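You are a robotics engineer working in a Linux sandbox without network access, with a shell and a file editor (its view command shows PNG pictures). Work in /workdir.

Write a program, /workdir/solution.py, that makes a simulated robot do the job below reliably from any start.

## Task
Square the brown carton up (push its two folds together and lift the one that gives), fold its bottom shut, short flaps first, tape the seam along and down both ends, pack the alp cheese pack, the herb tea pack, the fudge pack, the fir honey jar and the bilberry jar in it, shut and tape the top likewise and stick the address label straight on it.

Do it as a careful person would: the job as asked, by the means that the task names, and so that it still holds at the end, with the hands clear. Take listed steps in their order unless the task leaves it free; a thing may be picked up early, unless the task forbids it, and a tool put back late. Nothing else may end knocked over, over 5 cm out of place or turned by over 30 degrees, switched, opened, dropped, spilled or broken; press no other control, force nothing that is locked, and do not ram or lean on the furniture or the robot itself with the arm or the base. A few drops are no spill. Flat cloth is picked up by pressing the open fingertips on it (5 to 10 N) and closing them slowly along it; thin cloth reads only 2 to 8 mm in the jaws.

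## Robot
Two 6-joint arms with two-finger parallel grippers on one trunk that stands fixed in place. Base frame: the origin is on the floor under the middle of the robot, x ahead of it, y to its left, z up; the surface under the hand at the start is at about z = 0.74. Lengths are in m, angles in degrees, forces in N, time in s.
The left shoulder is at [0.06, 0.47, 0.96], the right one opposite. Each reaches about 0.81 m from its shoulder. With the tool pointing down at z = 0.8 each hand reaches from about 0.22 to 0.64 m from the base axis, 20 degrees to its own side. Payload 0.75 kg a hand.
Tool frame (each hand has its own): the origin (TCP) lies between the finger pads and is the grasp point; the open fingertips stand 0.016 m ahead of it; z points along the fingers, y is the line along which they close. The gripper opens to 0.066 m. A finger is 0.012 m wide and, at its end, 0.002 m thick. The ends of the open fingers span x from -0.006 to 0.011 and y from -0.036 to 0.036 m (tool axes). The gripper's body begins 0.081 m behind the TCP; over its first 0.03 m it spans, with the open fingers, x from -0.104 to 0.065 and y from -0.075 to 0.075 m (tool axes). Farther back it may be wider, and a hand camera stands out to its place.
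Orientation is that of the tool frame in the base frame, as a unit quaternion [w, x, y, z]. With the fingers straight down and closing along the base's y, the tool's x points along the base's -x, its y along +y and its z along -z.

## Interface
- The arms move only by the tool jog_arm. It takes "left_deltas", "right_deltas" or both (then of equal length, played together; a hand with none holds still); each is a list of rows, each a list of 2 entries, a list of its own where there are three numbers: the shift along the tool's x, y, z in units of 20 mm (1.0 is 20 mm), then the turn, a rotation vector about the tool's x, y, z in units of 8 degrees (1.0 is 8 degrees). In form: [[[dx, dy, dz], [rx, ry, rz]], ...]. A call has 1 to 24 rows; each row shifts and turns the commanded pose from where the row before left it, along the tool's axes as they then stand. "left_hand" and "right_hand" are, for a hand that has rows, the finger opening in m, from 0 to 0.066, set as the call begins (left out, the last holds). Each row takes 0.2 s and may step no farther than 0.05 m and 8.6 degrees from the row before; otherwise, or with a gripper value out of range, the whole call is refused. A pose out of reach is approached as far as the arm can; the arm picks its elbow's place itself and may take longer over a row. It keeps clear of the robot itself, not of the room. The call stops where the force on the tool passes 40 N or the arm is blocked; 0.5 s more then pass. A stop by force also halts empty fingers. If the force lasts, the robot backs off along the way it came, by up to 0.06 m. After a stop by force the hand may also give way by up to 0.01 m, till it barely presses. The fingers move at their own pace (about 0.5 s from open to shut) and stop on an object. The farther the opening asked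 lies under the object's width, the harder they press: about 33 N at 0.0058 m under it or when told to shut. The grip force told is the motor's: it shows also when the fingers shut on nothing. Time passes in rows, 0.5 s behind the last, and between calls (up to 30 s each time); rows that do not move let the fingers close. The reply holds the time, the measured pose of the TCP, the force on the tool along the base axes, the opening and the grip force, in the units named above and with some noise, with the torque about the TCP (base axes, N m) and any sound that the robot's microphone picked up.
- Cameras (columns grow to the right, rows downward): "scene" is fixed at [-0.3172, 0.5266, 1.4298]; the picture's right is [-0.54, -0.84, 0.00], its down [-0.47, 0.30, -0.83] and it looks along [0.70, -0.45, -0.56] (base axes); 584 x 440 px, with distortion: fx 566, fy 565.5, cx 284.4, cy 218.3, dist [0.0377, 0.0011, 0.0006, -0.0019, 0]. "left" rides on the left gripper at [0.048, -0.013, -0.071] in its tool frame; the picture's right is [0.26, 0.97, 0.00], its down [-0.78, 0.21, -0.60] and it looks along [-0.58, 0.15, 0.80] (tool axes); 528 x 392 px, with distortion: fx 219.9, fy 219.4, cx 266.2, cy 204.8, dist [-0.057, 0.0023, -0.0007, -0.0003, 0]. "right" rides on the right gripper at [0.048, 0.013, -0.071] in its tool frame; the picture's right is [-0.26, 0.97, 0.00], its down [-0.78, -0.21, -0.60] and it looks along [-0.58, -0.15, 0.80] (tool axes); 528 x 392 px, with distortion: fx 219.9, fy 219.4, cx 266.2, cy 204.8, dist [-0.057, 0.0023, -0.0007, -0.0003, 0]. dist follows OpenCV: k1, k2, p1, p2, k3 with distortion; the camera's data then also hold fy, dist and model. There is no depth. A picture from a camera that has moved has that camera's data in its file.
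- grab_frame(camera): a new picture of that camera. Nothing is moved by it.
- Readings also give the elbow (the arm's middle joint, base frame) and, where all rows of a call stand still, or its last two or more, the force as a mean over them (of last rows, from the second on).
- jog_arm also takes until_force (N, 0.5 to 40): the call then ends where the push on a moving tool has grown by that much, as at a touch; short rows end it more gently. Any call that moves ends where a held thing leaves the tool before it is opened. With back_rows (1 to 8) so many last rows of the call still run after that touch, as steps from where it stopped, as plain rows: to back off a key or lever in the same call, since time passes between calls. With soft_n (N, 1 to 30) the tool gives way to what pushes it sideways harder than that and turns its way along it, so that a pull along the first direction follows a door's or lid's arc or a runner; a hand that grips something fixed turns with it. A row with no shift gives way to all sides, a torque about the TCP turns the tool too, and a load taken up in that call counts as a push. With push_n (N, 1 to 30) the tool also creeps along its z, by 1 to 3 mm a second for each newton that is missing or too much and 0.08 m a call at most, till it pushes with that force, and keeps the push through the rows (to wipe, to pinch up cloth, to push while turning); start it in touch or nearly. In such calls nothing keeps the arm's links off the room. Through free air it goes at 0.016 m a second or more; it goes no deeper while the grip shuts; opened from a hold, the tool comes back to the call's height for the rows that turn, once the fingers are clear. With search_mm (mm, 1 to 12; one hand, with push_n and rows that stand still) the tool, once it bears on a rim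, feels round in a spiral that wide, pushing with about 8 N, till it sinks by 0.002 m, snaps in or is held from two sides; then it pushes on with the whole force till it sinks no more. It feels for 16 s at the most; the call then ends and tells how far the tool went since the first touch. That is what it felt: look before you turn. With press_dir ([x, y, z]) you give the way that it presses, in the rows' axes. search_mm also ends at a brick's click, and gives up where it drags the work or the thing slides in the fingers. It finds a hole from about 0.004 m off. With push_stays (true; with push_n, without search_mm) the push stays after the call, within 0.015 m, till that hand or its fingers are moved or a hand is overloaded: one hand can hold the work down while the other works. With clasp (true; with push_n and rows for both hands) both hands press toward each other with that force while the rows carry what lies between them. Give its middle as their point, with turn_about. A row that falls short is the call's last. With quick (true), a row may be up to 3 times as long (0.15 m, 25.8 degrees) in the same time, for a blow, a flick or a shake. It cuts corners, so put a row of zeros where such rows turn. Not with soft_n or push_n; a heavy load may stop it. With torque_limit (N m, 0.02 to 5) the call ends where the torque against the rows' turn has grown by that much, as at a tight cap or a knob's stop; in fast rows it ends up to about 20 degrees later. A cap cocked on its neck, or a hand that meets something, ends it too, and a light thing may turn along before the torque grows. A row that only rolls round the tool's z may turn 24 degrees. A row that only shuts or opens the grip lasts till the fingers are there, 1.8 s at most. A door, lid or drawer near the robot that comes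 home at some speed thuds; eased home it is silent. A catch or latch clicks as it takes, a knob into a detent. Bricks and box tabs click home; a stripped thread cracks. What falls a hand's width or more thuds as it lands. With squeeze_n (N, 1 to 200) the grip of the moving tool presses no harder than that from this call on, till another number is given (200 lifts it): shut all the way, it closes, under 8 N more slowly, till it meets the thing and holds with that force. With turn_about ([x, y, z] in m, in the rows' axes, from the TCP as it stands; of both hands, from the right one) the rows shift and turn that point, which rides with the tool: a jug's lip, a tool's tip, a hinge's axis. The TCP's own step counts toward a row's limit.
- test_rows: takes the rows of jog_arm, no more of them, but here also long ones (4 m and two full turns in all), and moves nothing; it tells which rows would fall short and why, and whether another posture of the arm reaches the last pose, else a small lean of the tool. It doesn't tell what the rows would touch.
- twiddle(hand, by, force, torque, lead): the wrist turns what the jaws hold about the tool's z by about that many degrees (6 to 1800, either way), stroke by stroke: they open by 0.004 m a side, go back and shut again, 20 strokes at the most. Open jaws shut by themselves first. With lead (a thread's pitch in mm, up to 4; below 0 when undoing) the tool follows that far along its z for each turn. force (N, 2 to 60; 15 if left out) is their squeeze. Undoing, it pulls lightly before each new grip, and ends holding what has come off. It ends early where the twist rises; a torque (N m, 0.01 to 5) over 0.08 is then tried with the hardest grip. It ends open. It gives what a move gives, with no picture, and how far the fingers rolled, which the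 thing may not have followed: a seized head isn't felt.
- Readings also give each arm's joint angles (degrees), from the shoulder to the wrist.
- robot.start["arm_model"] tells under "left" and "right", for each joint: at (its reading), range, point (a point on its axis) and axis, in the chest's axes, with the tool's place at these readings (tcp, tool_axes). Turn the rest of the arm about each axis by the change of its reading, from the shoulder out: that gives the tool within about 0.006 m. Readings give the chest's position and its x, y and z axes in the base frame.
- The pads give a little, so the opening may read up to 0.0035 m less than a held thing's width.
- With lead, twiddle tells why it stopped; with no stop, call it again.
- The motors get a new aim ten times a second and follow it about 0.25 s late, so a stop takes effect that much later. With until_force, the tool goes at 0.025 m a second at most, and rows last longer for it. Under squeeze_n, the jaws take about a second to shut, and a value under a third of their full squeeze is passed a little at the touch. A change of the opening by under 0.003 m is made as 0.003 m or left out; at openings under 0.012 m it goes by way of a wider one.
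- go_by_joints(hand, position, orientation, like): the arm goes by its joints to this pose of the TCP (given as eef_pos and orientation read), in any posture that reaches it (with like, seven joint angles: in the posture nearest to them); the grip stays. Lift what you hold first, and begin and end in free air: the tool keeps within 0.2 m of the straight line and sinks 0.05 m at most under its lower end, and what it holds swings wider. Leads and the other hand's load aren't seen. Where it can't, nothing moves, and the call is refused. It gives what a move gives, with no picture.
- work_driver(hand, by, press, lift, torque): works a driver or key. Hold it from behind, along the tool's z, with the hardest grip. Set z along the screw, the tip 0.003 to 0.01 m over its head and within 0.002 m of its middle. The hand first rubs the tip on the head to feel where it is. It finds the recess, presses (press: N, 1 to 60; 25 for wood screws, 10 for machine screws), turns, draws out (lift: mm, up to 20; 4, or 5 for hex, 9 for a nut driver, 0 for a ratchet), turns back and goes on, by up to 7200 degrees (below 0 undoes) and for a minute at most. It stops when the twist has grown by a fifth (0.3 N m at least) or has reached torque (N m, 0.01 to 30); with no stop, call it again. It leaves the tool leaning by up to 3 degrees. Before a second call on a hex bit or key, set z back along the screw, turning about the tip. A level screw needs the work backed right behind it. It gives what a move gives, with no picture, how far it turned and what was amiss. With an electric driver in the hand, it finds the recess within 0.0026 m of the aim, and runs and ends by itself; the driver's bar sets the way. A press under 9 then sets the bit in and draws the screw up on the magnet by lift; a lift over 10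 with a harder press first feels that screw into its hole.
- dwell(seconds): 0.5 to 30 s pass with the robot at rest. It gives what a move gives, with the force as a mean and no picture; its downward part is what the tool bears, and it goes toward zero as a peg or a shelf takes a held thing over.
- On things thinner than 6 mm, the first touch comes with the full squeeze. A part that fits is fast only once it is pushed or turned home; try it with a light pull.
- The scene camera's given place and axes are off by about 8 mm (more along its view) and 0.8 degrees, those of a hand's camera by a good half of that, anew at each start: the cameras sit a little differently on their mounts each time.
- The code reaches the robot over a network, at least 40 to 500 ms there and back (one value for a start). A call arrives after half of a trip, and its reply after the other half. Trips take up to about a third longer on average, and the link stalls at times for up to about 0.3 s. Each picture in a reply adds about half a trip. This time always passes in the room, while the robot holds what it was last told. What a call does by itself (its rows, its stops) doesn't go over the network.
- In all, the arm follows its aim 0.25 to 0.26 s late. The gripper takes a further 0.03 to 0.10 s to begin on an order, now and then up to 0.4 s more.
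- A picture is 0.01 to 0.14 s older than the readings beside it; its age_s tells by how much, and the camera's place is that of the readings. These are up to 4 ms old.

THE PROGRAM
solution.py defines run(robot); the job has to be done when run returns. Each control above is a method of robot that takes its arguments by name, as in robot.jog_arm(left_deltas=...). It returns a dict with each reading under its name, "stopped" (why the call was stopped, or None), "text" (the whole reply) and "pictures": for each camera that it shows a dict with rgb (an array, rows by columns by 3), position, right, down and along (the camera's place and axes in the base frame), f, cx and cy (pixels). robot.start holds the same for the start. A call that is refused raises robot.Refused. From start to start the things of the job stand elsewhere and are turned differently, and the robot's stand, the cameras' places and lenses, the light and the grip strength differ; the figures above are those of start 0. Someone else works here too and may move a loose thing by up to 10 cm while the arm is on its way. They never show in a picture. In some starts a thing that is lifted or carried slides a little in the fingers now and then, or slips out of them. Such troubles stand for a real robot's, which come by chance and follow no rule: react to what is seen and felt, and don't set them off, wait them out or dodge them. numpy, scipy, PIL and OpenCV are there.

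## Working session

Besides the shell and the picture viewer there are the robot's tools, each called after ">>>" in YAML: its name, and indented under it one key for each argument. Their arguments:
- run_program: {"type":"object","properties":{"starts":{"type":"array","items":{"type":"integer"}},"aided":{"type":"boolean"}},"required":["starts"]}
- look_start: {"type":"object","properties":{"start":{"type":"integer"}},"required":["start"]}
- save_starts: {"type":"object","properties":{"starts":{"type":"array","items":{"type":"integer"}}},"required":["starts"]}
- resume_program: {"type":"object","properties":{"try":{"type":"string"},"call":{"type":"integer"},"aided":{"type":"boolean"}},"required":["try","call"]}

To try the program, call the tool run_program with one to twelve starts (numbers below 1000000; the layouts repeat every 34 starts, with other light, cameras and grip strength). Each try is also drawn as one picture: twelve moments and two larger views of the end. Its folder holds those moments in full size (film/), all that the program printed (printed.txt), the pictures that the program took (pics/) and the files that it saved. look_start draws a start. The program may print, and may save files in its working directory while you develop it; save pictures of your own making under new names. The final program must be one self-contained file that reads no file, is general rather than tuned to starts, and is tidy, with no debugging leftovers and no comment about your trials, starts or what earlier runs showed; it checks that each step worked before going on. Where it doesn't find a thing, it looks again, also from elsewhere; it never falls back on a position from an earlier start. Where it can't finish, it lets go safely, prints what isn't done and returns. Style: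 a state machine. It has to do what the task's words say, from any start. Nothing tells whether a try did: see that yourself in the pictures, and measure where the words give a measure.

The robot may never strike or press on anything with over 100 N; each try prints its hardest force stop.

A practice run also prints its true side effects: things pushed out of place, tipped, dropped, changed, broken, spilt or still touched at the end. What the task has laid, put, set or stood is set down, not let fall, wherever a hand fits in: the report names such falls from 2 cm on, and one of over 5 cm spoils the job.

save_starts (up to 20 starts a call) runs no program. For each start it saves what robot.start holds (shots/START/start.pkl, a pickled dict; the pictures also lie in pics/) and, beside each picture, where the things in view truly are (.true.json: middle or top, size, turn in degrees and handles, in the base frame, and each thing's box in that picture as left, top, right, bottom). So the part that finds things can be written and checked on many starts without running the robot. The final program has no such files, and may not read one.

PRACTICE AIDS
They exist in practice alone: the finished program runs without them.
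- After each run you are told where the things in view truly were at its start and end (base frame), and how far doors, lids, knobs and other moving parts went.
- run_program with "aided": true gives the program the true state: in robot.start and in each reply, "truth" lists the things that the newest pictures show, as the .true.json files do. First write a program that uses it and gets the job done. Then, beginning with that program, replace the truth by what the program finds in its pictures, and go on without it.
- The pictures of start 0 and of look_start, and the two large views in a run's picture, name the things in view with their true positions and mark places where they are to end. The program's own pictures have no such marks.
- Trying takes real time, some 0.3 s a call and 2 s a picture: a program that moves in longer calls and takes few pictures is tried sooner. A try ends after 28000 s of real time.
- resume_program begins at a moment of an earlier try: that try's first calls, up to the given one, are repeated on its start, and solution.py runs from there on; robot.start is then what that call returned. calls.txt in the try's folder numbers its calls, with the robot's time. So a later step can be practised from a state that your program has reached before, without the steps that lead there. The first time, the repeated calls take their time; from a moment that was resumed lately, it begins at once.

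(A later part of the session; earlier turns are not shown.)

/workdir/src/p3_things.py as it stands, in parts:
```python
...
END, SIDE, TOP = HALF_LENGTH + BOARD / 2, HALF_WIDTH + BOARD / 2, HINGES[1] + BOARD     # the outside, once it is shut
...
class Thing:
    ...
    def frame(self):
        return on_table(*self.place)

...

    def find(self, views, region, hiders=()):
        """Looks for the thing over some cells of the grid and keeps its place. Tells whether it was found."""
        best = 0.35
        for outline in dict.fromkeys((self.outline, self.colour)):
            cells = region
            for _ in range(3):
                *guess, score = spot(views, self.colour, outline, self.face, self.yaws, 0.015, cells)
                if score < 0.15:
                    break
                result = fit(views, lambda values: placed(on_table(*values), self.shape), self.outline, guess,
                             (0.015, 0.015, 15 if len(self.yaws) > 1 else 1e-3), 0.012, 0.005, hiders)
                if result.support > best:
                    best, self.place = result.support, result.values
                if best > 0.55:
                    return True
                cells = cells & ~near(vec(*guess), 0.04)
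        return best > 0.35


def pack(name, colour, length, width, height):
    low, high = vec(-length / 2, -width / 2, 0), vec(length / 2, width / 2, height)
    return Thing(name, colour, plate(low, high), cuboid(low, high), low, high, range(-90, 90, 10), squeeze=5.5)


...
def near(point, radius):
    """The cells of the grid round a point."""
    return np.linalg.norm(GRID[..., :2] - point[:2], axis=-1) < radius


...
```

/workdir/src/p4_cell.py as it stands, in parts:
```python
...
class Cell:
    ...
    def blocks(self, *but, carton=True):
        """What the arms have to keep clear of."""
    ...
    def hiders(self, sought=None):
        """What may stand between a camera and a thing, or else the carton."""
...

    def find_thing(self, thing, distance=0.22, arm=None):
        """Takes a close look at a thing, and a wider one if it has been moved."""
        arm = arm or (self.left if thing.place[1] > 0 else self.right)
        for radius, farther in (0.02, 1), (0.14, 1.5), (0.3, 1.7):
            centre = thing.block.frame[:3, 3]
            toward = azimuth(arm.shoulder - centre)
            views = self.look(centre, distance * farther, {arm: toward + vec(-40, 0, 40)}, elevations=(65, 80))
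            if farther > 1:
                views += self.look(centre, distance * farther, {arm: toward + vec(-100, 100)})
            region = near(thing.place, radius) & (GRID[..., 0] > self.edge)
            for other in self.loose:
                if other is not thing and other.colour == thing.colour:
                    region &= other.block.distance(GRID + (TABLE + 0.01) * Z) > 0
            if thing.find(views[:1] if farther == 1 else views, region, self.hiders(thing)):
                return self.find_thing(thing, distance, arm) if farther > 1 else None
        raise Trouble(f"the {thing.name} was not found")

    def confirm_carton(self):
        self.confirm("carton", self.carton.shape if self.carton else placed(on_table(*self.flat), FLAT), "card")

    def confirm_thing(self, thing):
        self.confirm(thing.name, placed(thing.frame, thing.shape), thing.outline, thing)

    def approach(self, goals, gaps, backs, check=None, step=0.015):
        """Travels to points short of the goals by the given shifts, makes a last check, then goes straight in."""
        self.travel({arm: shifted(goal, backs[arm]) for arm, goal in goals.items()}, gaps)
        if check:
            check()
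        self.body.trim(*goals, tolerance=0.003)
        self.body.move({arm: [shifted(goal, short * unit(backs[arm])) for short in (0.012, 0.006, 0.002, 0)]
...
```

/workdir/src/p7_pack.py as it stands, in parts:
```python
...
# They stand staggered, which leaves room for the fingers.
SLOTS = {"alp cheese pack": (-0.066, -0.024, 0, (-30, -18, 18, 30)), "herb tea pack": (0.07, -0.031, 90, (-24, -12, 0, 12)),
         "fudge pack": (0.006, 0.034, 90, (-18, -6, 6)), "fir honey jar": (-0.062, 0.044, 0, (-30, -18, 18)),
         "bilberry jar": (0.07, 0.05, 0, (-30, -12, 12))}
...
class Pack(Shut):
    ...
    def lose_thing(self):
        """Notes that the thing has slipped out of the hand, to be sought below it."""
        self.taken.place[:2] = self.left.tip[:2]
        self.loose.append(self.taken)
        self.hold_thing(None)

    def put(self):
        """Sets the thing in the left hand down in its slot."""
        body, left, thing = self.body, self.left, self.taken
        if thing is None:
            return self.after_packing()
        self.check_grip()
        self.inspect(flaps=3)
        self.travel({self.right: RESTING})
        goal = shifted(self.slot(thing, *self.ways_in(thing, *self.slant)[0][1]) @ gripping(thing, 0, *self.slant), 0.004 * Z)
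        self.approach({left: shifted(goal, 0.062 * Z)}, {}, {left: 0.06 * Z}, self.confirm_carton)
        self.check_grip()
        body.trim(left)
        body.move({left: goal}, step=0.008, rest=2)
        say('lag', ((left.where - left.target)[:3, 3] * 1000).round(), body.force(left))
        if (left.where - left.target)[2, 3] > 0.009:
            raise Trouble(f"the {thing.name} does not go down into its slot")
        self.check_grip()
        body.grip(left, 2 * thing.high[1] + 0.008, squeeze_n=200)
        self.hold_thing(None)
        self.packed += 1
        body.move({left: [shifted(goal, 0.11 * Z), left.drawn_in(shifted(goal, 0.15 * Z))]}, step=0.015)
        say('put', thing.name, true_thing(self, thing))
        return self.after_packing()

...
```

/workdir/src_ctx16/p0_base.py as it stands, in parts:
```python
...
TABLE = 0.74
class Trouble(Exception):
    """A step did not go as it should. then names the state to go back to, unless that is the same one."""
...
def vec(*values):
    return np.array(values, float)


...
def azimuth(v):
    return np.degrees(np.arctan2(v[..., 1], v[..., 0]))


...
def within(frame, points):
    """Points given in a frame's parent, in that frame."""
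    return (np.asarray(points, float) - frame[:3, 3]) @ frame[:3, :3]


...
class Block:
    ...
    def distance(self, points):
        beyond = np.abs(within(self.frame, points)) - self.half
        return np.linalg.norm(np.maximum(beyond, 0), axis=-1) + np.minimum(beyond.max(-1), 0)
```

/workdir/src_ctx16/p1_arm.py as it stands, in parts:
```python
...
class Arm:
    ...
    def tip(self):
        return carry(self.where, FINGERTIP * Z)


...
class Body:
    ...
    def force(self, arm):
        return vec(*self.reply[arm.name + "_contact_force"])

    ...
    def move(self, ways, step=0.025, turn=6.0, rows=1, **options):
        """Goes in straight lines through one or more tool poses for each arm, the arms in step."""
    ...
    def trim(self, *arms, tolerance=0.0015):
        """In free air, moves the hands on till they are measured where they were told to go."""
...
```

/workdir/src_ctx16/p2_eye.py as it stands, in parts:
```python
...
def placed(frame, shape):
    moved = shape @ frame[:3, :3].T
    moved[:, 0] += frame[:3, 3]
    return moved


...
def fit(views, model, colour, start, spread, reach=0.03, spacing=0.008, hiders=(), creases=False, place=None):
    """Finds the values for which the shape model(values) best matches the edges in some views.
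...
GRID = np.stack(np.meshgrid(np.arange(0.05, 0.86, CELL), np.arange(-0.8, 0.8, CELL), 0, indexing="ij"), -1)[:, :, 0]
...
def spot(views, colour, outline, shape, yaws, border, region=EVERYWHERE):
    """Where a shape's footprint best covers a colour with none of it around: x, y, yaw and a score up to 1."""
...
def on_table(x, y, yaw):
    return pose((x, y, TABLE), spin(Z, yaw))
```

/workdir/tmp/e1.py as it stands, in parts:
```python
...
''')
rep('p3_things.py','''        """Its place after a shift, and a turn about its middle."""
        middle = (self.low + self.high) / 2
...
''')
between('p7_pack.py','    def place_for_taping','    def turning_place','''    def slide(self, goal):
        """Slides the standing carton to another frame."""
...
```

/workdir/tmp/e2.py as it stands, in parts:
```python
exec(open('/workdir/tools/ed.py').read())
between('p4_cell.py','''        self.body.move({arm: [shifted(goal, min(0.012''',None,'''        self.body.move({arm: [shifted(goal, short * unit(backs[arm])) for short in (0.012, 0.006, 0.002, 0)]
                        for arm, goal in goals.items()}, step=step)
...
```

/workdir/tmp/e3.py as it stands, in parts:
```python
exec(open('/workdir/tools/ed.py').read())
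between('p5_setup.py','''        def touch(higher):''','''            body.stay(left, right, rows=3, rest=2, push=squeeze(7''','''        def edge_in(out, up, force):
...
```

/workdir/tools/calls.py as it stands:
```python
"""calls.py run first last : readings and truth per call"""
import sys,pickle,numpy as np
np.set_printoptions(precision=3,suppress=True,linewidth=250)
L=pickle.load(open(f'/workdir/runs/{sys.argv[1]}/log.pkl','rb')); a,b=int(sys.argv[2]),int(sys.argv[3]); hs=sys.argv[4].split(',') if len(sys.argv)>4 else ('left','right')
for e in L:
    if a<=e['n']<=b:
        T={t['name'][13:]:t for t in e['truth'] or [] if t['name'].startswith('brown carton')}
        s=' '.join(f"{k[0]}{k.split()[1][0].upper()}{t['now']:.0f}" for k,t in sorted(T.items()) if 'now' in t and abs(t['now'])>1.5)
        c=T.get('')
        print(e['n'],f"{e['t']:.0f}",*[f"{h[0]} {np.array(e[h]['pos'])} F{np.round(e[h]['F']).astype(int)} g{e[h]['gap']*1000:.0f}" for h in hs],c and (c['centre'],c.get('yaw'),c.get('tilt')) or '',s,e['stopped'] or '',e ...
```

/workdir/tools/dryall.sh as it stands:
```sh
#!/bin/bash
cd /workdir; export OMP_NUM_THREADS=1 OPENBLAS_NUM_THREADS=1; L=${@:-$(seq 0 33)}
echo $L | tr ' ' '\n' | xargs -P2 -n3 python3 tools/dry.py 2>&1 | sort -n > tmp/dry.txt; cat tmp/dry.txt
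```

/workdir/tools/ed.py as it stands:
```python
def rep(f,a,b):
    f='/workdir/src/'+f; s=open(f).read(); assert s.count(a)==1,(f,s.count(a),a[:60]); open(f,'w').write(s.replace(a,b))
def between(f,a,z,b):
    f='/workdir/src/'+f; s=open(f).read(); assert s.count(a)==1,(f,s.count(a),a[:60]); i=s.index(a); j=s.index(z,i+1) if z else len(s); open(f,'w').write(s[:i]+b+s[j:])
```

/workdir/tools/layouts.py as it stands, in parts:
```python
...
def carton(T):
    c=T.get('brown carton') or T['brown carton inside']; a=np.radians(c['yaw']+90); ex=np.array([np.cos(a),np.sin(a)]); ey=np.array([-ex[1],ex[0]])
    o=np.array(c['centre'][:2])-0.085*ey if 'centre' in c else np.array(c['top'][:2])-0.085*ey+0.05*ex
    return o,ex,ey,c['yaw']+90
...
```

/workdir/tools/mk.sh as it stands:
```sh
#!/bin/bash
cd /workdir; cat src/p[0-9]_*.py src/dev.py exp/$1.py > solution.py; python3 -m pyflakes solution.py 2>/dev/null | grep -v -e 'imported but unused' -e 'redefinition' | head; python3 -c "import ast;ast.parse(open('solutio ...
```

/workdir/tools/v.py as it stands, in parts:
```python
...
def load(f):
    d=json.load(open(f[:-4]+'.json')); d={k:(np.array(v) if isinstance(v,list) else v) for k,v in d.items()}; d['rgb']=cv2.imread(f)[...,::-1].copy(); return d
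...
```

```bash
cd /workdir; cat > tmp/e4.py <<'EOF'
exec(open('/workdir/tools/ed.py').read())
between('p3_things.py','    def find(self, views, region','def pack(','''    def find(self, views, region, hiders=(), least=0.55):
        """Looks for the thing over some cells of the grid and keeps its place. Tells whether it showed well enough."""
        best = least
        for outline in dict.fromkeys((self.outline, self.colour)):
            cells = region
            for _ in range(3):
                *guess, score = spot(views, self.colour, outline, self.face, self.yaws, 0.015, cells)
                if score < 0.15:
                    break
                result = fit(views, lambda values: placed(on_table(*values), self.shape), self.outline, guess,
                             (0.015, 0.015, 15 if len(self.yaws) > 1 else 1e-3), 0.012, 0.005, hiders, creases=True)
                if result.support + score / 2 > best:
                    best, self.place = result.support + score / 2, result.values
                if best > 1.02:
                    return True
                cells = cells & ~near(vec(*guess), 0.04)
        return best > least


''')
between('p4_cell.py','    def find_thing(','    def confirm_carton','''    def find_thing(self, thing, distance=0.22, arm=None):
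        """Takes a close look at a thing, and wider ones if it doesn't show plainly where it was."""
        arm = arm or (self.left if thing.place[1] > 0 else self.right)
        free = GRID[..., 0] > self.edge
        for block in self.blocks(thing, carton=False) + (self.carton.blocks[:1] if self.carton else []):
            free &= block.distance(GRID + (TABLE + 0.01) * Z) > 0

        def look(farther, sides, **options):
            centre = thing.block.frame[:3, 3]
            return self.look(centre, distance * farther, {arm: azimuth(arm.shoulder - centre) + vec(*sides)}, **options)

        def shows(views, radius, least):
            return thing.find(views, free & near(thing.place, radius), self.hiders(thing), least)

        def shows_closely():
            return shows(look(1, (-40, 0, 40), elevations=(65, 80))[:1], 0.02, 0.95)

        if shows_closely():
            return
        views, last = [], thing.place
        for radius, farther, least in (0.14, 1.5, 0.8), (0.3 + 0.1 * self.attempt, 1.7, 0.55):
            views += look(farther, (-40, 0, 40), elevations=(65, 80)) + look(farther, (-100, 100))[:1]
            if shows(views, radius, least):
                if np.linalg.norm((thing.place - last)[:2]) > 0.02:
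                    shows_closely()
                return
        raise Trouble(f"the {thing.name} was not found")

''')
rep('p7_pack.py','''        """Notes that the thing has slipped out of the hand, to be sought below it."""
        self.taken.place[:2] = self.left.tip[:2]
        self.loose.append(self.taken)
''','''        """Notes that the thing has slipped out of the hand: into the carton, or else to be sought below it."""
        self.taken.place[:2] = self.left.tip[:2]
        if self.upright and np.all(np.abs(within(self.carton.frame, self.left.tip)[:2]) < (END - 0.015, SIDE - 0.015)):
            self.packed += 1
        else:
            self.loose.append(self.taken)
''')
EOF
python3 tmp/e4.py; grep -n "def find\|Thing.find\|_find" src/dev.py; grep -n "" runs/073_start5/printed.txt | sed -n 150,186p | cut -c1-210; python3 tools/calls.py 073_start5 578 620 left | cut -c1-60
```

```text
56:_find=Thing.find
57:def find(s,views,*a):
58:    ok=_find(s,views,*a); t=TAP[0].truth.get(s.name if 'gun' not in s.name else 'red tape gun')
61:Thing.find=find
150:[528 966s] confirm carton [-0 -0] 0.8 218
151:[533 975s] lag [-2 -0 -1] [1.3 -0.5 1.1]
152:[538 980s] put herb tea pack [74 -33 -27] yaw 87 box [355 -10 797] 155 {'tilt': 0, 'foot_top_z': [0.747, 0.792]}
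153:[538 980s] pick
154:[541 986s] thing fudge pack False ([0.36, 0.332, 0.756], -168.0)
155:[547 995s] thing fudge pack [0.365 0.334 12.445] ([0.36, 0.332, 0.756], -168.0)
156:[550 999s] thing fudge pack False ([0.36, 0.332, 0.756], -168.0)
157:[556 1007s] thing fudge pack [0.364 0.333 12.486] ([0.36, 0.332, 0.756], -168.0)
158:[559 1011s] thing fudge pack [0.365 0.332 12.353] ([0.36, 0.332, 0.756], -168.0)
159:[559 1011s] fudge pack (0, -12, 0)
160:[563 1015s] confirm fudge pack [-0.001 -0 ] 0.06 166
161:While trying to take up the goods: the fudge pack has been moved.
162:[563 1015s] TROUBLE [('pick', 2350), ('take', 2295), ('approach', 1335)]
163:[567 1022s] pick
164:[570 1024s] thing fudge pack False ([0.369, 0.258, 0.756], -172.0)
165:[576 1031s] thing fudge pack [0.375 0.258 8.338] ([0.369, 0.258, 0.756], -172.0)
166:[579 1036s] thing fudge pack [0.375 0.258 8.519] ([0.369, 0.258, 0.756], -172.0)
167:[579 1036s] fudge pack (0, -6, 0)
168:[583 1040s] confirm fudge pack [-0.001 -0 ] 0.8 156
169:[587 1050s] put
170:[590 1052s] box [0.361 -0.007 0.798] az 153 sh 93 [-46 -48 -47 -39] sup 0.85 | true [0.355 -0.011 0.797] az 153 up 1.00 bT-46 bW92 fB90 fT-43 lB90 lT-44 lW88 rT-48 rW88
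171:[595 1062s] confirm carton [-0 -0] 0.84 205
172:[599 1070s] lag [2 -2 13] [-0.1 -0.6 7.6]
173:While trying to pack the goods: the fudge pack does not go down into its slot.
174:[599 1070s] TROUBLE [('put', 2392)]
175:[603 1076s] put
176:[606 1079s] box [0.362 -0.008 0.798] az 153 sh 93 [-46 -48 -47 -39] sup 0.86 | true [0.355 -0.01 0.797] az 153 up 1.00 bB90 bT-46 bW92 fB90 fT-43 lB90 lT-44 lW88
177:[611 1084s] confirm carton [-0.001 0 ] 0.85 205
178:[615 1092s] lag [-0 -2 9] [0.6 1.2 7.6]
179:[620 1098s] put fudge pack [8 32 -16] yaw 90 box [355 -11 797] 154 {'tilt': 40, 'foot_top_z': [0.744, 0.819]}
180:[620 1098s] pick
181:[624 1106s] thing fir honey jar [0.351 0.547 -0 ] ([0.348, 0.546, 0.764], -177.0)
182:[624 1106s] fir honey jar (75, -24, 0)
183:[628 1113s] confirm fir honey jar [0 -0] 0.9 182
184:[632 1123s] put
185:[635 1126s] box [0.361 -0.006 0.798] az 153 sh 93 [-46 -48 -47 -38] sup 0.91 | true [0.355 -0.011 0.797] az 153 up 1.00 bB90 bT-46 bW92 fT-43 lT-44 rB90 rT-48 rW88
186:[641 1137s] confirm carton [0 -0.001] 0.84 207
580 1040 l [0.37  0.258 0.83 ] F[-3  1  1] g66 ([0.391, 0.06
584 1043 l [0.368 0.261 0.769] F[-1  0  2] g66 ([0.391, 0.06
585 1046 l [0.368 0.261 0.768] F[-1  0  4] g47 ([0.391, 0.06
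586 1047 l [0.368 0.261 0.768] F[-1  1  5] g47 ([0.391, 0.06
587 1050 l [0.371 0.26  0.849] F[ 0  0 -4] g47 ([0.391, 0.06
588 1052 l [0.371 0.259 0.85 ] F[ 0  0 -4] g47 ([0.391, 0.06
591 1056 l [0.372 0.259 0.851] F[ 1 -1 -4] g47 ([0.391, 0.06
592 1062 l [ 0.338 -0.032  0.901] F[-2  6 -2] g47 ([0.391, 0
596 1065 l [ 0.335 -0.031  0.841] F[ 1 -1  1] g47 ([0.391, 0
597 1066 l [ 0.336 -0.03   0.839] F[ 0  0 -2] g47 ([0.391, 0
598 1067 l [ 0.337 -0.031  0.84 ] F[ 0  0 -3] g47 ([0.391, 0
599 1070 l [ 0.338 -0.034  0.794] F[ 0 -1  8] g47 ([0.391, 0
600 1072 l [ 0.337 -0.033  0.793] F[ 5 -8 -3] g47 ([0.391, 0
601 1074 l [ 0.34  -0.029  0.87 ] F[ 1 -1 -3] g47 ([0.391, 0
602 1075 l [ 0.341 -0.029  0.87 ] F[ 1 -2 -4] g47 ([0.391, 0
603 1076 l [ 0.341 -0.029  0.871] F[ 1 -1 -4] g47 ([0.391, 0
604 1079 l [ 0.341 -0.029  0.873] F[ 1 -2 -3] g47 ([0.391, 0
607 1082 l [ 0.341 -0.029  0.874] F[ 1 -2 -5] g47 ([0.391, 0
608 1084 l [ 0.341 -0.034  0.907] F[-3  8 -2] g47 ([0.391, 0
612 1086 l [ 0.336 -0.032  0.9  ] F[ 0  1 -1] g47 ([0.391, 0
613 1088 l [ 0.337 -0.035  0.904] F[-5  7 -2] g47 ([0.391, 0
614 1089 l [ 0.337 -0.033  0.843] F[ 0 -2  0] g47 ([0.391, 0
615 1092 l [ 0.337 -0.035  0.789] F[1 1 8] g47 ([0.391, 0.06
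616 1095 l [ 0.337 -0.035  0.789] F[-3  5  0] g56 ([0.391, 0
617 1098 l [ 0.336 -0.031  0.92 ] F[ 0  0 -2] g56 ([0.391, 0
```

```bash
cd /workdir; grep -H "] put [a-z]" runs/07[0-6]*/printed.txt | sed 's/runs.//; s/.printed.txt:\[[0-9]* [0-9]*s\] put//; s/box.*{/{/; s/.foot_top_z.://' | sort -k2,2 -s | cut -c1-120; grep -n "" runs/073_start9/printed.txt | grep -B6 -A10 "does not go down" | cut -c1-200
```

```text
071_start13 alp cheese pack [-60 -26 -29] yaw -0 {'tilt': 0,  [0.747, 0.789]}
071_start16 alp cheese pack [-65 -28 -29] yaw -1 {'tilt': 0,  [0.747, 0.789]}
071_start20 alp cheese pack [-67 -27 -29] yaw -2 {'tilt': 0,  [0.747, 0.789]}
071_start27 alp cheese pack [-62 -28 -29] yaw -2 {'tilt': 0,  [0.747, 0.789]}
071_start3 alp cheese pack [-68 -26 -29] yaw -2 {'tilt': 0,  [0.747, 0.789]}
073_start0 alp cheese pack [-69 -28 -29] yaw 1 {'tilt': 0,  [0.747, 0.789]}
073_start1 alp cheese pack [-63 -28 -29] yaw -0 {'tilt': 0,  [0.747, 0.789]}
073_start14 alp cheese pack [-66 -25 -29] yaw -0 {'tilt': 0,  [0.747, 0.789]}
073_start20 alp cheese pack [-62 -24 -29] yaw -2 {'tilt': 0,  [0.747, 0.789]}
073_start27 alp cheese pack [-63 -27 -29] yaw -2 {'tilt': 0,  [0.747, 0.789]}
073_start5 alp cheese pack [-61 -25 -29] yaw -2 {'tilt': 0,  [0.747, 0.789]}
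073_start6 alp cheese pack [-66 -27 -29] yaw -2 {'tilt': 0,  [0.747, 0.789]}
073_start7 alp cheese pack [-63 -25 -29] yaw -2 {'tilt': 0,  [0.747, 0.789]}
073_start8 alp cheese pack [-68 -25 -29] yaw -1 {'tilt': 0,  [0.747, 0.789]}
073_start9 alp cheese pack [-61 -24 -29] yaw -1 {'tilt': 0,  [0.747, 0.789]}
071_start13 bilberry jar [77 50 -25] yaw 70 {'tilt': 0,  [0.747, 0.796]}
071_start16 bilberry jar [73 43 -25] yaw 50 {'tilt': 0,  [0.747, 0.796]}
071_start27 bilberry jar [77 46 -25] yaw 53 {'tilt': 0,  [0.747, 0.796]}
071_start3 bilberry jar [76 47 -25] yaw 14 {'tilt': 0,  [0.747, 0.796]}
073_start0 bilberry jar [68 47 -25] yaw 61 {'tilt': 0,  [0.747, 0.796]}
073_start1 bilberry jar [75 44 -25] yaw 42 {'tilt': 0,  [0.747, 0.796]}
073_start14 bilberry jar [73 45 -25] yaw 12 {'tilt': 0,  [0.747, 0.796]}
073_start20 bilberry jar [74 41 -25] yaw -7 {'tilt': 0,  [0.747, 0.796]}
073_start27 bilberry jar [75 43 -25] yaw 39 {'tilt': 0,  [0.747, 0.796]}
073_start6 bilberry jar [70 41 -25] yaw -4 {'tilt': 0,  [0.747, 0.796]}
073_start7 bilberry jar [74 43 -25] yaw 47 {'tilt': 0,  [0.747, 0.796]}
073_start8 bilberry jar [68 44 -25] yaw 36 {'tilt': 0,  [0.747, 0.796]}
073_start9 bilberry jar [72 46 -25] yaw -73 {'tilt': 0,  [0.747, 0.796]}
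071_start13 fir honey jar [-57 45 -25] yaw 73 {'tilt': 0,  [0.747, 0.796]}
071_start16 fir honey jar [-69 44 -25] yaw 13 {'tilt': 0,  [0.747, 0.796]}
071_start20 fir honey jar [-60 45 -25] yaw 46 {'tilt': 0,  [0.747, 0.796]}
071_start27 fir honey jar [-57 41 -25] yaw 30 {'tilt': 0,  [0.747, 0.796]}
071_start3 fir honey jar [-57 45 -25] yaw 46 {'tilt': 0,  [0.747, 0.796]}
073_start0 fir honey jar [-61 39 -25] yaw -1 {'tilt': 0,  [0.747, 0.796]}
073_start1 fir honey jar [-59 41 -25] yaw -40 {'tilt': 0,  [0.747, 0.796]}
073_start14 fir honey jar [-60 44 -25] yaw -57 {'tilt': 0,  [0.747, 0.796]}
073_start20 fir honey jar [-61 44 -25] yaw 47 {'tilt': 0,  [0.747, 0.796]}
073_start27 fir honey jar [-56 41 -25] yaw 29 {'tilt': 0,  [0.747, 0.796]}
073_start5 fir honey jar [-56 46 -25] yaw 47 {'tilt': 0,  [0.747, 0.796]}
073_start6 fir honey jar [-61 39 -25] yaw -24 {'tilt': 0,  [0.747, 0.796]}
073_start7 fir honey jar [-61 37 -25] yaw -76 {'tilt': 0,  [0.747, 0.796]}
073_start8 fir honey jar [-66 43 -25] yaw 75 {'tilt': 0,  [0.747, 0.796]}
073_start9 fir honey jar [-61 43 -25] yaw 80 {'tilt': 0,  [0.747, 0.796]}
071_start13 fudge pack [10 34 -37] yaw 89 {'tilt': 0,  [0.744, 0.776]}
071_start16 fudge pack [7 35 -37] yaw 89 {'tilt': 0,  [0.744, 0.776]}
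071_start20 fudge pack [7 31 -37] yaw 89 {'tilt': 0,  [0.744, 0.776]}
071_start27 fudge pack [12 32 -36] yaw 89 {'tilt': 4,  [0.744, 0.779]}
071_start3 fudge pack [10 34 -37] yaw 89 {'tilt': 0,  [0.744, 0.776]}
073_start0 fudge pack [4 27 -37] yaw 89 {'tilt': 0,  [0.744, 0.776]}
073_start1 fudge pack [8 33 -37] yaw 88 {'tilt': 0,  [0.744, 0.776]}
073_start14 fudge pack [8 31 -37] yaw 90 {'tilt': 0,  [0.744, 0.776]}
073_start20 fudge pack [10 33 -36] yaw 89 {'tilt': 4,  [0.744, 0.779]}
073_start27 fudge pack [10 31 -37] yaw 89 {'tilt': 0,  [0.744, 0.776]}
073_start5 fudge pack [8 32 -16] yaw 90 {'tilt': 40,  [0.744, 0.819]}
073_start6 fudge pack [8 26 -37] yaw 88 {'tilt': 0,  [0.744, 0.776]}
073_start7 fudge pack [11 29 -37] yaw 90 {'tilt': 0,  [0.744, 0.776]}
073_start8 fudge pack [5 31 -37] yaw 90 {'tilt': 0,  [0.744, 0.776]}
073_start9 fudge pack [8 32 -37] yaw -90 {'tilt': 0,  [0.743, 0.776]}
071_start13 herb tea pack [75 -36 -27] yaw 89 {'tilt': 0,  [0.747, 0.792]}
071_start16 herb tea pack [73 -32 -27] yaw 89 {'tilt': 0,  [0.747, 0.792]}
071_start20 herb tea pack [69 -34 -27] yaw 90 {'tilt': 0,  [0.747, 0.792]}
071_start27 herb tea pack [73 -34 -27] yaw -90 {'tilt': 0,  [0.747, 0.792]}
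071_start3 herb tea pack [71 -28 -27] yaw 89 {'tilt': 0,  [0.747, 0.792]}
073_start0 herb tea pack [68 -35 -27] yaw -90 {'tilt': 0,  [0.747, 0.792]}
073_start1 herb tea pack [72 -36 -27] yaw 88 {'tilt': 0,  [0.747, 0.792]}
073_start14 herb tea pack [71 -34 -27] yaw 90 {'tilt': 0,  [0.747, 0.792]}
073_start20 herb tea pack [71 -35 -27] yaw 88 {'tilt': 0,  [0.747, 0.792]}
073_start27 herb tea pack [69 -33 -27] yaw 90 {'tilt': 0,  [0.747, 0.792]}
073_start5 herb tea pack [74 -33 -27] yaw 87 {'tilt': 0,  [0.747, 0.792]}
073_start6 herb tea pack [70 -34 -27] yaw 89 {'tilt': 0,  [0.747, 0.792]}
073_start7 herb tea pack [71 -34 -27] yaw 87 {'tilt': 0,  [0.747, 0.792]}
073_start8 herb tea pack [66 -34 -27] yaw 90 {'tilt': 0,  [0.747, 0.792]}
073_start9 herb tea pack [66 -32 -27] yaw 88 {'tilt': 0,  [0.747, 0.792]}
156:[493 889s] fir honey jar (45, -24, 0)
157:[497 895s] confirm fir honey jar [-0.001 0.002] 0.89 165
158:[501 905s] put
159:[504 908s] box [0.367 -0.009 0.798] az 154 sh 92 [-48 -46 -46 -45] sup 0.90 | true [0.36 -0.006 0.797] az 155 up 1.00 bB90 bT-44 bW91 fT-47 lT-48 rB90 rT-46 rW89
160:[510 918s] confirm carton [0 -0] 0.81 224
161:[516 929s] lag [3 -2 10] [0.9 -1.4 -0.1]
162:While trying to pack the goods: the fir honey jar does not go down into its slot.
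163:[516 929s] TROUBLE [('put', 2392)]
164:[520 935s] put
165:[523 938s] box [0.368 -0.01 0.798] az 155 sh 92 [-47 -48 -45 -46] sup 0.90 | true [0.36 -0.006 0.797] az 155 up 1.00 bB90 bT-44 bW91 fB90 fT-47 rB90 rT-46 rW89
166:[528 943s] confirm carton [-0.001 0 ] 0.79 222
167:[532 951s] lag [-1 0 -0] [1 -0.4 0.4]
168:[537 956s] put fir honey jar [-61 43 -25] yaw 80 box [360 -6 797] 156 {'tilt': 0, 'foot_top_z': [0.747, 0.796]}
169:[537 956s] pick
170:[541 964s] thing bilberry jar [0.284 0.338 0 ] ([0.274, 0.344, 0.764], 80.0)
171:[541 964s] bilberry jar (45, -24, 0)
172:[545 971s] confirm bilberry jar [-0.001 0.002] 0.84 160
```

```bash
cd /workdir; cat > tmp/e5.py <<'EOF'
exec(open('/workdir/tools/ed.py').read())
rep('p7_pack.py','(-0.066, -0.024, 0,','(-0.068, -0.026, 0,')
rep('p7_pack.py','(0.006, 0.034, 90,','(0.008, 0.037, 90,')
rep('p7_pack.py','''        body.trim(left)
        body.move({left: goal}, step=0.008, rest=2)''','''        body.trim(left)
        idle = body.force(left)[2]
        body.move({left: goal}, step=0.008, rest=2)''')
rep('p7_pack.py','''        if (left.where - left.target)[2, 3] > 0.009:''','''        if 1000 * (left.where - left.target)[2, 3] + body.force(left)[2] - idle > 17:''')
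rep('dev.py','def find(s,views,*a):','def find(s,views,*a):')
EOF
python3 tmp/e5.py; grep -h "] lag \[" runs/07[0-6]*/printed.txt | sed 's/.*lag//' | awk '{print}' | tr -d '[]' | awk '{print $3+$6}' | sort -n | tail -8 | tr '\n' ' '; bash tools/st.sh 073_start7;  grep -n "" runs/073_start7/printed.txt | grep -B9 -A10 "force on the tool" | cut -c1-220 | head -40
```

```text
4.7 5.5 5.8 6.4 9.1 9.9 16.6 20.6 0 survey;37 gather;37 make_room;56 square;<<a finger missed its fold.>>;73 make_room;94 square;125 true_up;129 stand_up;148 fold_short_flaps;<<the short flaps don't stay down.>>;202 fold_short_flaps;219 fold_long_flaps;236 place_for_taping;255 fetch_gun;267 tape;347 return_gun;353 check_tape;<<there is not enough tape on the seam.>>;367 place_for_taping;385 fetch_gun;397 tape;472 return_gun;478 check_tape;<<there is not enough tape on the seam.>>;493 place_for_taping;497 fetch_gun;509 tape;583 return_gun;589 check_tape;<<there is not enough tape on the seam.>>;604 place_for_taping;622 fetch_gun;634 tape;709 return_gun;715 check_tape;725 turn_over;747 align;770 splay;795 pick;808 put;828 pick;840 put;857 pick;870 put;889 pick;900 put;919 pick;931 put;949 fold_short_flaps;967 fold_long_flaps;<<the arm stopped: stopped in row 17 (right hand): t>>;1003 fold_long_flaps;1022 place_for_taping;1042 fetch_gun;1056 tape;1133 return_gun;1139 check_tape;1149 peel_label;1162 stick_label;1182 press_label;1231 rest;1232 end;
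360:[971 1416s] dict_values([(-0.024, 0.35, 180), (0, 0.65, -0.25, 0)]) 0.93
361:[975 1423s] confirm carton [-0 0] 0.78 311
362:[981 1431s] confirm carton [0.001 0.001] 0.84 294
363:[986 1442s] held [0.361 -0.014 0.797] az 152 up 1.00 bB90 bT79 bW92 fB90 fT-46 lT108 rB90 rT103 rW88 [array([-1., 3., -7]), array([3., -0., 3])]
364:[993 1450s] box [0.365 -0.013 0.798] az 152 sh 92 [88 42 90 -45] sup 0.90 | true [0.361 -0.014 0.797] az 152 up 1.00 bB90 bT37 bW92 fT-46 lB90 lT83 lW88 rT89 rW88
365:[993 1450s] flaps [87.691 38 90.359 -52 ]
366:[993 1450s] box [0.365 -0.012 0.798] az 152 sh 92 [88 39 90 -44] sup 0.92 | true [0.361 -0.014 0.797] az 152 up 1.00 bB90 bT37 bW92 fT-46 lB90 lT83 lW88 rT89 rW88
367:[993 1450s] dict_values([(0, 0.35, 0.5, 270), (0, 0.35, -0.25, 90)]) 0.68
368:[997 1460s] confirm carton [0.001 0.001] 0.77 239
369:While trying to fold the long flaps: the arm stopped: stopped in row 17 (right hand): the force on the tool passed its limit at 41 N (the readings are from after the stop); the commanded pose is now the measured one.
370:[999 1466s] TROUBLE [('fold_long_flaps', 1927), ('push_long_flaps', 1914), ('push_flaps', 1852)]
371:[1003 1472s] fold_long_flaps
372:[1007 1474s] box [0.365 -0.027 0.798] az 159 sh 92 [86 39 89 -40] sup 0.73 | true [0.361 -0.029 0.797] az 159 up 1.00 bB90 bT37 bW92 fB90 fT-9 lB90 lT84 lW88 rT88 rW88
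373:[1007 1474s] box [0.365 -0.027 0.798] az 159 sh 92 [86 39 89 -40] sup 0.73 | true [0.361 -0.029 0.797] az 159 up 1.00 bB90 bT37 bW92 fB90 fT-9 lB90 lT84 lW88 rT88 rW88
374:[1007 1474s] box [0.365 -0.027 0.798] az 159 sh 92 [85 39 89 -38] sup 0.73 | true [0.361 -0.029 0.797] az 159 up 1.00 bB90 bT37 bW92 fB90 fT-9 lB90 lT84 lW88 rT88 rW88
375:[1007 1474s] flaps [85.5 36 89.361 -10 ]
376:[1007 1474s] box [0.365 -0.027 0.798] az 159 sh 92 [85 38 89 -8] sup 0.94 | true [0.361 -0.029 0.797] az 159 up 1.00 bB90 bT37 bW92 fB90 fT-9 lB90 lT84 lW88 rT88 rW88
377:[1007 1474s] dict_values([(0, 0.35, 0.5, 270), (0, 0.35, -0.25, 90)]) 0.64
378:[1011 1482s] confirm carton [0.001 -0 ] 0.81 243
379:[1016 1493s] held [0.361 -0.043 0.797] az 162 up 1.00 bB90 bT90 bW92 fT90 lT90 lW88 rB90 rT90 [array([9., 4., 1]), array([3., -3., -1])]
```

```bash
cd /workdir; python3 tools/calls.py 073_start7 994 1000 left,right | cut -c1-260;  python3 tools/calls.py 073_start7 1008 1017 left,right | cut -c1-220; python3 - <<'EOF'
import pickle,numpy as np
L={e['n']:e for e in pickle.load(open('/workdir/runs/073_start7/log.pkl','rb'))}
print(L[999].keys(), L[999]['right'])
EOF
```

```text
994 1460 l [0.431 0.13  0.944] F[0 0 2] g0 r [ 0.289 -0.164  0.937] F[0 1 2] g0 ([0.399, 0.064, 0.797], -28.0, 90) bB90 bT37 bW92 fB90 fT-46 lT83 lW88 rT89 rW88  
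998 1462 l [0.432 0.131 0.902] F[1 0 2] g0 r [ 0.289 -0.163  0.898] F[1 1 1] g0 ([0.399, 0.064, 0.797], -28.0, 90) bB90 bT37 bW92 fB90 fT-46 lT83 lW88 rB90 rT89 rW88  
999 1466 l [0.406 0.056 0.918] F[4 1 1] g0 r [ 0.343 -0.077  0.912] F[1 0 1] g0 ([0.4, 0.056, 0.797], -24.0, 90) bB90 bT39 bW92 fB90 fT6 lT84 lW88 rB90 rT88 rW88 stopped in row 17 (right hand): the force on the tool passed its limit at 41 N (the readings are f
1000 1468 l [0.41  0.062 0.917] F[ 3  5 -2] g14 r [ 0.341 -0.079  0.91 ] F[1 0 1] g14 ([0.399, 0.056, 0.798], -24.0, 90) bB90 bT42 bW92 fB90 fT7 lT85 lW88 rB90 rT88 rW88  
1008 1482 l [0.397 0.087 0.96 ] F[0 0 2] g0 r [ 0.318 -0.151  0.957] F[0 0 2] g0 ([0.39, 0.053, 0.797], -21.0, 90) bB90 bT37 bW92 fB90 fT-9 lB90 lT84 lW88 rT88 rW88  
1012 1483 l [0.401 0.09  0.96 ] F[-1  0 -2] g0 r [ 0.324 -0.15   0.958] F[-3 -3 -1] g0 ([0.39, 0.053, 0.797], -21.0, 90) bB90 bT37 bW92 fT-9 lT84 lW88 rB90 rT88  
1013 1484 l [0.401 0.09  0.961] F[-1  0 -2] g0 r [ 0.321 -0.151  0.957] F[5 4 0] g0 ([0.39, 0.053, 0.797], -21.0, 90) bB90 bT37 bW92 fT-9 lT84 lW88 rB90 rT88  
1014 1485 l [0.402 0.09  0.927] F[ 0 -1  2] g0 r [ 0.318 -0.15   0.917] F[0 0 2] g0 ([0.39, 0.053, 0.797], -21.0, 90) bB90 bT37 bW92 fT-9 lT84 lW88 rB90 rT88  
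1015 1489 l [0.387 0.02  0.902] F[2 7 4] g0 r [ 0.35  -0.076  0.887] F[-4 -7  3] g0 ([0.385, 0.041, 0.797], -18.0, 90) bB90 bT69 bW92 fT42 lT88 lW88 rB90 rT89  
1016 1493 l [0.378 0.012 0.872] F[ 6 -2 14] g0 r [ 0.352 -0.071  0.864] F[-3 -6 14] g0 ([0.385, 0.041, 0.797], -18.0, 90) bB90 bT90 bW92 fT90 lT90 lW88 rB90 rT90  
1017 1494 l [0.382 0.034 0.915] F[ 2 -4 -1] g0 r [ 0.34  -0.094  0.906] F[ 3  4 -1] g0 ([0.385, 0.041, 0.797], -18.0, 90) bB90 bT50 bW92 fT49 lT88 lW88 rB90 rT89  
dict_keys(['n', 't', 'truth', 'stopped', 'heard', 'text', 'left', 'right']) {'pos': [0.3425, -0.0773, 0.9117], 'quat': [-0.154, 0.957, -0.238, -0.055], 'q': [48.7, 20.8, 0.0, 92.4, 16.7, 54.9, -111.7], 'F': [1.3, 0.4, 1.2], 'gap': 0.0, 'aim': array([  48.46732562,   24.25978523,   90.59154123,   22.49697736,
         51.77369174, -113.62290598]), 'off': array([-1.31555229,  0.09209698, -0.56482005,  4.3168522 , -0.65768962,
       -0.68973119]), 'push': array([0., 0., 0.])}
```

```bash
cd /workdir; bash tools/mk.sh j; J=1 timeout 575 bash tools/dryall.sh $(seq 0 19)
```

```text
0 39s drag[  4  -4 -24.] mgun4.5/-8 (35,-5,158 c0.0 s0.0 g0.0) slide (37,-1,155 c0.0 s0.0 g0.0) rgun0.0/-4
1 36s (35,-6,156 c0.0 s0.0 g0.0) (37,-1,156 c0.1 s0.0 g0.0)
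2 36s drag[2 0 8.] mgun5.0/0 slide (39,-6,150 c0.0 s0.0 g0.0) slide (39,-1,155 c0.0 s0.0 g0.0) (65, 35, 0)
3 33s aside:alp  aside:fudg mgun1.0/-16 (36,-5,154 c0.0 s0.0 g0.0) (37,-1,152 c0.7 s0.0 g0.0) rgun0.0/-12
4 35s drag[14  1 -8.] (35,-5,154 c0.0 s0.0 g0.0) (37,-0,156 c0.1 s0.0 g0.0)
5 43s drag[8 0 0.] mgun4.5/0 slide (35,-5,155 c0.0 s0.0 g0.0) slide (37,-1,155 c0.0 s0.0 g0.0)
6 37s drag[  2   0 -16.] (39,-6,148 c0.0 s0.0 g0.0) (39,-2,156 c0.0 s0.1 g0.0)
7 34s mgun3.6/-0 (36,-6,156 c0.0 s0.0 g0.0) (37,-1,154 c0.1 s0.0 g0.0) (-75, 45, 0)
8 47s aside:fudg aside:fir  drag[ 10   3 -16.] mgun4.5/-16 slide (35,-5,155 c0.0 s0.0 g0.0) slide (37,-1,155 c0.0 s0.0 g0.0) rgun0.0/-16 (65, 35, 0)
9 37s aside:herb drag[ 2  0 -8.] mgun0.0/-8 (35,-4,156 c0.0 s0.0 g0.0) slide (37,-1,155 c0.0 s0.0 g0.0) rgun0.0/-4
10 35s drag[-2  1  8.] mgun1.0/-16 (37,-6,152 c0.0 s0.0 g0.0) (38,-1,154 c0.1 s0.0 g0.0) rgun0.0/-12
11 32s aside:herb mgun2.2/-8 (35,-5,159 c0.0 s0.0 g0.0) slide (37,-1,155 c0.0 s0.0 g0.0) rgun0.0/-4
12 43s drag[  8  -2 -16.] mgun3.6/-8 (35,-5,157 c0.0 s0.0 g0.0) (38,-1,152 c0.5 s0.0 g0.0)
13 31s (35,-4,159 c0.3 s0.0 g0.0) (38,-2,155 c0.0 s0.0 g0.0) (65, 35, 0)
14 40s drag[2 0 8.] mgun9.4/-16 (33,-3,154 c0.6 s0.0 g0.0) (38,-0,154 c0.4 s0.0 g0.0) rgun2.4/-12
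15 36s drag[2 0 8.] mgun4.0/0 (36,-6,153 c0.0 s0.0 g0.0) slide (37,-1,155 c0.0 s0.0 g0.0)
16 30s aside:fudg mgun1.0/-8 (40,-9,148 c0.0 s0.3 g0.0) (41,-4,149 c0.2 s0.0 g0.0) rgun0.0/-4
17 35s drag[ 2 -1 -8.] mgun4.0/-8 (37,-5,152 c0.0 s0.0 g0.0) (37,-1,156 c0.0 s0.0 g0.0)
18 35s drag[ 6 -1  0.] (34,-5,155 c0.0 s0.0 g0.0) (37,-1,153 c0.3 s0.0 g0.0)
19 35s mgun8.9/-8 (40,-7,149 c0.0 s0.9 g0.0) (41,-4,148 c0.3 s0.1 g0.0) rgun8.9/-8 (65, 35, 0) slide tgun0.0/4
```

```bash
cd /workdir; J=2 timeout 575 bash tools/dryall.sh $(seq 19 33)
```

```text
19 35s mgun8.9/-8 slide (40,-8,150 c0.1 s0.6 g0.1) (42,-4,148 c0.2 s0.0 g0.0) rgun8.9/-8 (65, 35, 0) slide tgun0.0/4
20 41s mgun8.2/-8 (33,-2,161 c0.5 s0.0 g0.0) (38,-0,156 c0.0 s0.0 g0.0) rgun8.2/-8 slide tgun1.2/-8
21 35s drag[6 1 0.] (35,-5,154 c0.0 s0.0 g0.0) (37,-1,153 c0.6 s0.0 g0.0)
22 36s drag[ 8 -3  0.] mgun6.0/-16 (36,-6,151 c0.0 s0.1 g0.0) slide (37,-1,155 c0.0 s0.0 g0.0) (65, 35, 0)
23 29s mgun2.2/-0 (35,-5,154 c0.0 s0.0 g0.0) slide (37,-1,155 c0.0 s0.0 g0.0)
24 31s drag[2 0 0.] mgun3.0/0 (34,-5,154 c0.0 s0.0 g0.0) slide (37,-1,155 c0.0 s0.0 g0.0)
25 31s mgun2.8/-0 (35,-5,153 c0.0 s0.0 g0.2) (37,-2,158 c0.1 s0.0 g0.0) rgun0.0/-4
26 31s (35,-5,156 c0.0 s0.0 g0.0) (37,-0,155 c0.2 s0.0 g0.0)
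27 39s aside:alp  aside:herb drag[  8   1 -16.] mgun6.3/-16 (38,-6,151 c0.0 s0.0 g0.0) (37,-1,153 c0.6 s0.0 g0.0) rgun0.0/-12
28 37s drag[10  0 -8.] mgun2.8/-8 slide (35,-3,155 c0.0 s0.0 g0.0) (37,-1,154 c0.1 s0.0 g0.0) rgun0.0/-8
29 32s drag[4 1 0.] mgun2.8/-8 (35,-5,158 c0.3 s0.0 g0.0) (37,-1,154 c0.2 s0.0 g0.0) rgun0.0/-8
30 38s aside:alp  aside:herb drag[ 6  1 -8.] mgun2.8/-8 (36,-5,153 c0.0 s0.0 g0.0) (37,0,158 c0.1 s0.0 g0.0)
31 38s aside:fudg drag[ 2 -3  8.] mgun5.0/-8 slide (37,-6,150 c0.0 s0.0 g0.0) (38,-2,155 c0.0 s0.0 g0.0)
32 39s drag[-2 -2 16.] mgun5.7/-0 (35,-6,154 c0.0 s0.0 g0.0) (36,-1,157 c0.3 s0.0 g0.0)
33 33s drag[8 0 8.] slide (35,-4,155 c0.0 s0.0 g0.0) (37,-0,157 c0.1 s0.0 g0.0)
```

```bash
cd /workdir; bash tools/mk.sh j; python3 -c "import ast;ast.parse(open('solution.py').read())"; python3 -m pyflakes solution.py 2>/dev/null | head; cat src/dev.py | cut -c1-200 | sed -n 1,112p
```

```text
# ================================================================ development wrapper
import pickle, time, traceback, io, os
np.set_printoptions(precision=3, suppress=True, linewidth=200)
class Tap:
    def __init__(s, robot):
        s.robot, s.start, s.Refused, s.n, s.truth, s.shots, s.last, s.fresh = robot, robot.start, robot.Refused, 0, {}, [], robot.start, []
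        s.keep(robot.start)
    def keep(s, r):
        if 'truth' in r: s.fresh = r['truth']
        for t in r.get('truth') or []: s.truth[t['name']] = dict(t, n=s.n)
        if 'left_eef_pos' in r: s.last = r
    def __getattr__(s, name):
        f = getattr(s.robot, name)
        def call(**k):
            r = f(**k); s.n += 1; s.keep(r)
            if 'left_eef_pos' in r: LOG.append(dict(n=s.n, t=r['time'], truth=r.get('truth'), stopped=r['stopped'], heard=r.get('heard'), text=' '.join(f'{x}: {r[x]}' for x in r if 'reach' in x), **{h
            if name == 'jog_arm' and LOG[-1]['text']: print('      REACH', s.n, LOG[-1]['text'][:300])
            if name == 'grab_frame':
                b = BODY[0]
                s.shots.append(dict(n=s.n, cam=k['camera'], truth=r.get('truth'), read=[a.read.copy() for a in b.arms], gap=[b.opening(a) for a in b.arms], load=[a.load for a in b.arms], offsets=[a.of
            return r
        return call
class Dump(pickle.Pickler):
    def persistent_id(s, o):
        if isinstance(o, Tap): return 'tap'
        if isinstance(o, type) and globals().get(o.__name__) is o and o.__module__ == Tap.__module__: return o.__name__
class Load(pickle.Unpickler):
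    def persistent_load(s, name): return TAP[0] if name == 'tap' else globals()[name]
TAP, BODY, LOG, VERBOSE = [], [], [], False
_init = Body.__init__
def _body(s, robot): BODY[:] = [s]; _init(s, robot)
Body.__init__ = _body
def run(robot):
    TAP[:] = [Tap(robot)]; t0 = time.time()
    try: main(TAP[0])
    except Exception as e: print('EXC', repr(e)[:300], [(f.name, f.lineno) for f in traceback.extract_tb(e.__traceback__)][2:])
    pickle.dump(TAP[0].shots, open('shots.pkl', 'wb')); pickle.dump(LOG, open('log.pkl', 'wb')); print(f'calls {TAP[0].n} real {time.time()-t0:.0f}s cpu {time.process_time():.0f}s'); print(' ' * 6000)

def say(*a): print(f'[{TAP[0].n} {BODY[0].reply["time"]:.0f}s]',' '.join(' '.join(map(str,a)).split()).replace('[ ','[').replace('. ',' ').replace('.]',']'))
def wall(): return ([t['now'] for t in TAP[0].fresh if t['name'] in('brown carton left wall','brown carton right wall')]+[None])[0]
def true_box():
    T={t['name'][13:]:t for t in TAP[0].fresh or [] if t['name'].startswith('brown carton')}
    V={'back bottom flap':(-.056,0,.08675),'front bottom flap':(-.056,0,-.08675),'back top flap':(.056,0,.08675),'front top flap':(.056,0,-.08675),
       'left bottom flap':(-.052,.12175,0),'right bottom flap':(-.052,-.12175,0),'left top flap':(.052,.12175,0),'right top flap':(.052,-.12175,0)}
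    a=[(V[k],T[k]['pivot']) for k in V if k in T]
    if len(a)<3: return 'unseen'
    m=np.array([x[0] for x in a]); w=np.array([x[1] for x in a]); R=Rotation.align_vectors(w-w.mean(0),m-m.mean(0))[0].as_matrix(); c=w.mean(0)-R@m.mean(0)
    ax=[t['axis'] for k,t in T.items() if k[:4] in('back','fron') and 'flap' in k]
    return f"{c} az {wrap(azimuth(vec(*ax[0]))-90,180)+90 if ax else 0:.0f} up {R[2,0]:.2f} "+' '.join(f"{k[0]}{k.split()[1][0].upper()}{t['now']:.0f}" for k,t in sorted(T.items()) if 'now' in t and a
_found=Carton.found
def found(s,views,*a):
    c,r=_found(s,views,*a); say('  box',c.frame[:3,3],f'az {wrap(azimuth(c.frame[:3,0])-90,180)+90:.0f} sh {c.shear:.0f}',c.upper.round(),f'sup {r.support:.2f}','| true',true_box())
    FITS.append(dict(n=TAP[0].n,k=len(views),frame=c.frame,shear=c.shear,upper=c.upper.copy(),lower=c.lower,before=(s.frame,s.shear,s.upper.copy()),args=a)); return c,r
Carton.found=found; FITS=[]
_find=Thing.find
def find(s,views,*a):
    ok=_find(s,views,*a); t=TAP[0].truth.get(s.name if 'gun' not in s.name else 'red tape gun')
    if len(views)<10 or not ok: say('  thing',s.name,ok and s.place,t and (t['centre'],t.get('yaw')))
    return ok
Thing.find=find
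def drive(robot,resume=None,until='done',state=None,fix=None):
    if resume:
        robot.n=resume[1]; job=Load(open(f'/workdir/runs/{resume[0]}/snap_{resume[1]}.pkl','rb')).load(); BODY[:]=[job.body]
        for a in job.arms:
            for k,v in Arm(a.name).__dict__.items(): a.__dict__.setdefault(k,v)
        if not hasattr(job,'fields'):
            st=pickle.load(open(f"/workdir/shots/{int(resume[0].split('start')[1])%34}/start.pkl",'rb')); b=Body.__new__(Body); b.left,b.right=b.arms=Arm('left'),Arm('right'); b.sounds=[]; b.note(st)
            job.fields={a:View(Camera(a.name,c),st['pictures'][a.name],[c],[OPEN]) for a,c in zip(job.arms,b.arms)}
        if state: job.state=state
        if fix: fix(job)
    else: job=Job(robot)
    for v in job.fields.values(): v.rgb=v.brightness=v.roughness=None
    try:
        while job.state not in(until,'done'):
            Dump(open(f'snap_{robot.n}.pkl','wb')).dump(job); say(job.state); job.step()
        Dump(open(f'snap_{robot.n}.pkl','wb')).dump(job); say('end')
    finally:
        pickle.dump(dict(fits=FITS,offsets=[a.offsets for a in job.arms],cams=[(c.correction,c.table_colour) for c in job.cameras.values()]),open('extra.pkl','wb'))
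    return job
def true_carton(job):
    T={t['name'][13:]:t for t in TAP[0].fresh or [] if t['name'].startswith('brown carton')}
    V={'back bottom flap':(-.056,0,.08675),'front bottom flap':(-.056,0,-.08675),'back top flap':(.056,0,.08675),'front top flap':(.056,0,-.08675),
       'left bottom flap':(-.052,.12175,0),'right bottom flap':(-.052,-.12175,0),'left top flap':(.052,.12175,0),'right top flap':(.052,-.12175,0)}
    P={'':(0,0,-.08675),'back wall':(0,0,.08675),'left wall':(0,.12175,0),'right wall':(0,-.12175,0)}
    a=[(V[k],T[k]['pivot']) for k in V if k in T]+[(P[k],T[k]['centre']) for k in P if k in T]
    if len(a)<3: return None
    m=np.array([x[0] for x in a]); w=np.array([x[1] for x in a]); R=Rotation.align_vectors(w-w.mean(0),m-m.mean(0))[0].as_matrix(); c=w.mean(0)-R@m.mean(0)
    x=R[:,1]*np.sign(R[:,1]@job.carton.frame[:3,0]); z=R[:,0]*np.sign(R[:,0]@job.carton.frame[:3,2])
    return pose(c,np.column_stack([x,np.cross(z,x),z]))
def true_gun_frame(job):
    t=[t for t in TAP[0].fresh or [] if t['name']=='red tape gun']
    if not t: return None
    t=t[0]; c=vec(*t['centre']); v=c-vec(*t['handles'][0]); y=-job.right.where[:3,1]
    R=Rotation.align_vectors([unit(v),y],[unit(vec(0.094,0.0163,0)),Y],weights=[10,1])[0].as_matrix()
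    return pose(c-R@vec(-0.141,0.051,0.029),R)
def true_gun(job):
    G,C=true_gun_frame(job),true_carton(job)
    if G is None or C is None: return 'unseen'
    b=within(job.carton.frame,carry(job.right.where@job.held,ROLLER))-TOP*Z
    fl=[round(t['now']) for t in TAP[0].fresh if 'flap' in t['name'] and t['name'][13:17] in('back','fron') and ('top' if job.upright else 'bottom') in t['name']]
    return f"true {((within(C,carry(G,ROLLER))-TOP*Z)*1000).round()} own {(b*1000).round()} box {(C[:3,3]*1000).round()} {azimuth(C[:3,0]):.0f} {min(fl+[99])} F {(job.body.force(job.right)@C[:3,:3]).r
def mark(job): Dump(open(f'snap_{TAP[0].n}.pkl','wb')).dump(job); say('mark')
def true_thing(job, thing):
    t=[t for t in (job.snap('left','right','scene') and 0 or TAP[0].truth.values()) if t['name']==thing.name and t['n']>TAP[0].n-3]; C=true_carton(job)
    if not t or C is None: return 'unseen'
    return f"{(within(C,vec(*t[0]['centre']))*1000).round()} yaw {wrap(t[0].get('yaw',0)-azimuth(C[:3,0]),180):.0f} box {(C[:3,3]*1000).round()} {azimuth(C[:3,0]):.0f} { {k:v for k,v in t[0].items() i
def true_label(job):
    t=[t for t in TAP[0].fresh or [] if t['name']=='address label']; C=true_carton(job)
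    if C is None: C=job.carton.frame
    if not t: return 'unseen'
    return f"{((within(C,vec(*t[0]['centre']))-TOP*Z)*1000).round()} yaw {wrap(t[0].get('yaw',0)+90-azimuth(C[:3,0]),180):.0f} tilt {t[0].get('tilt')} {t[0].get('foot_top_z')}"
```

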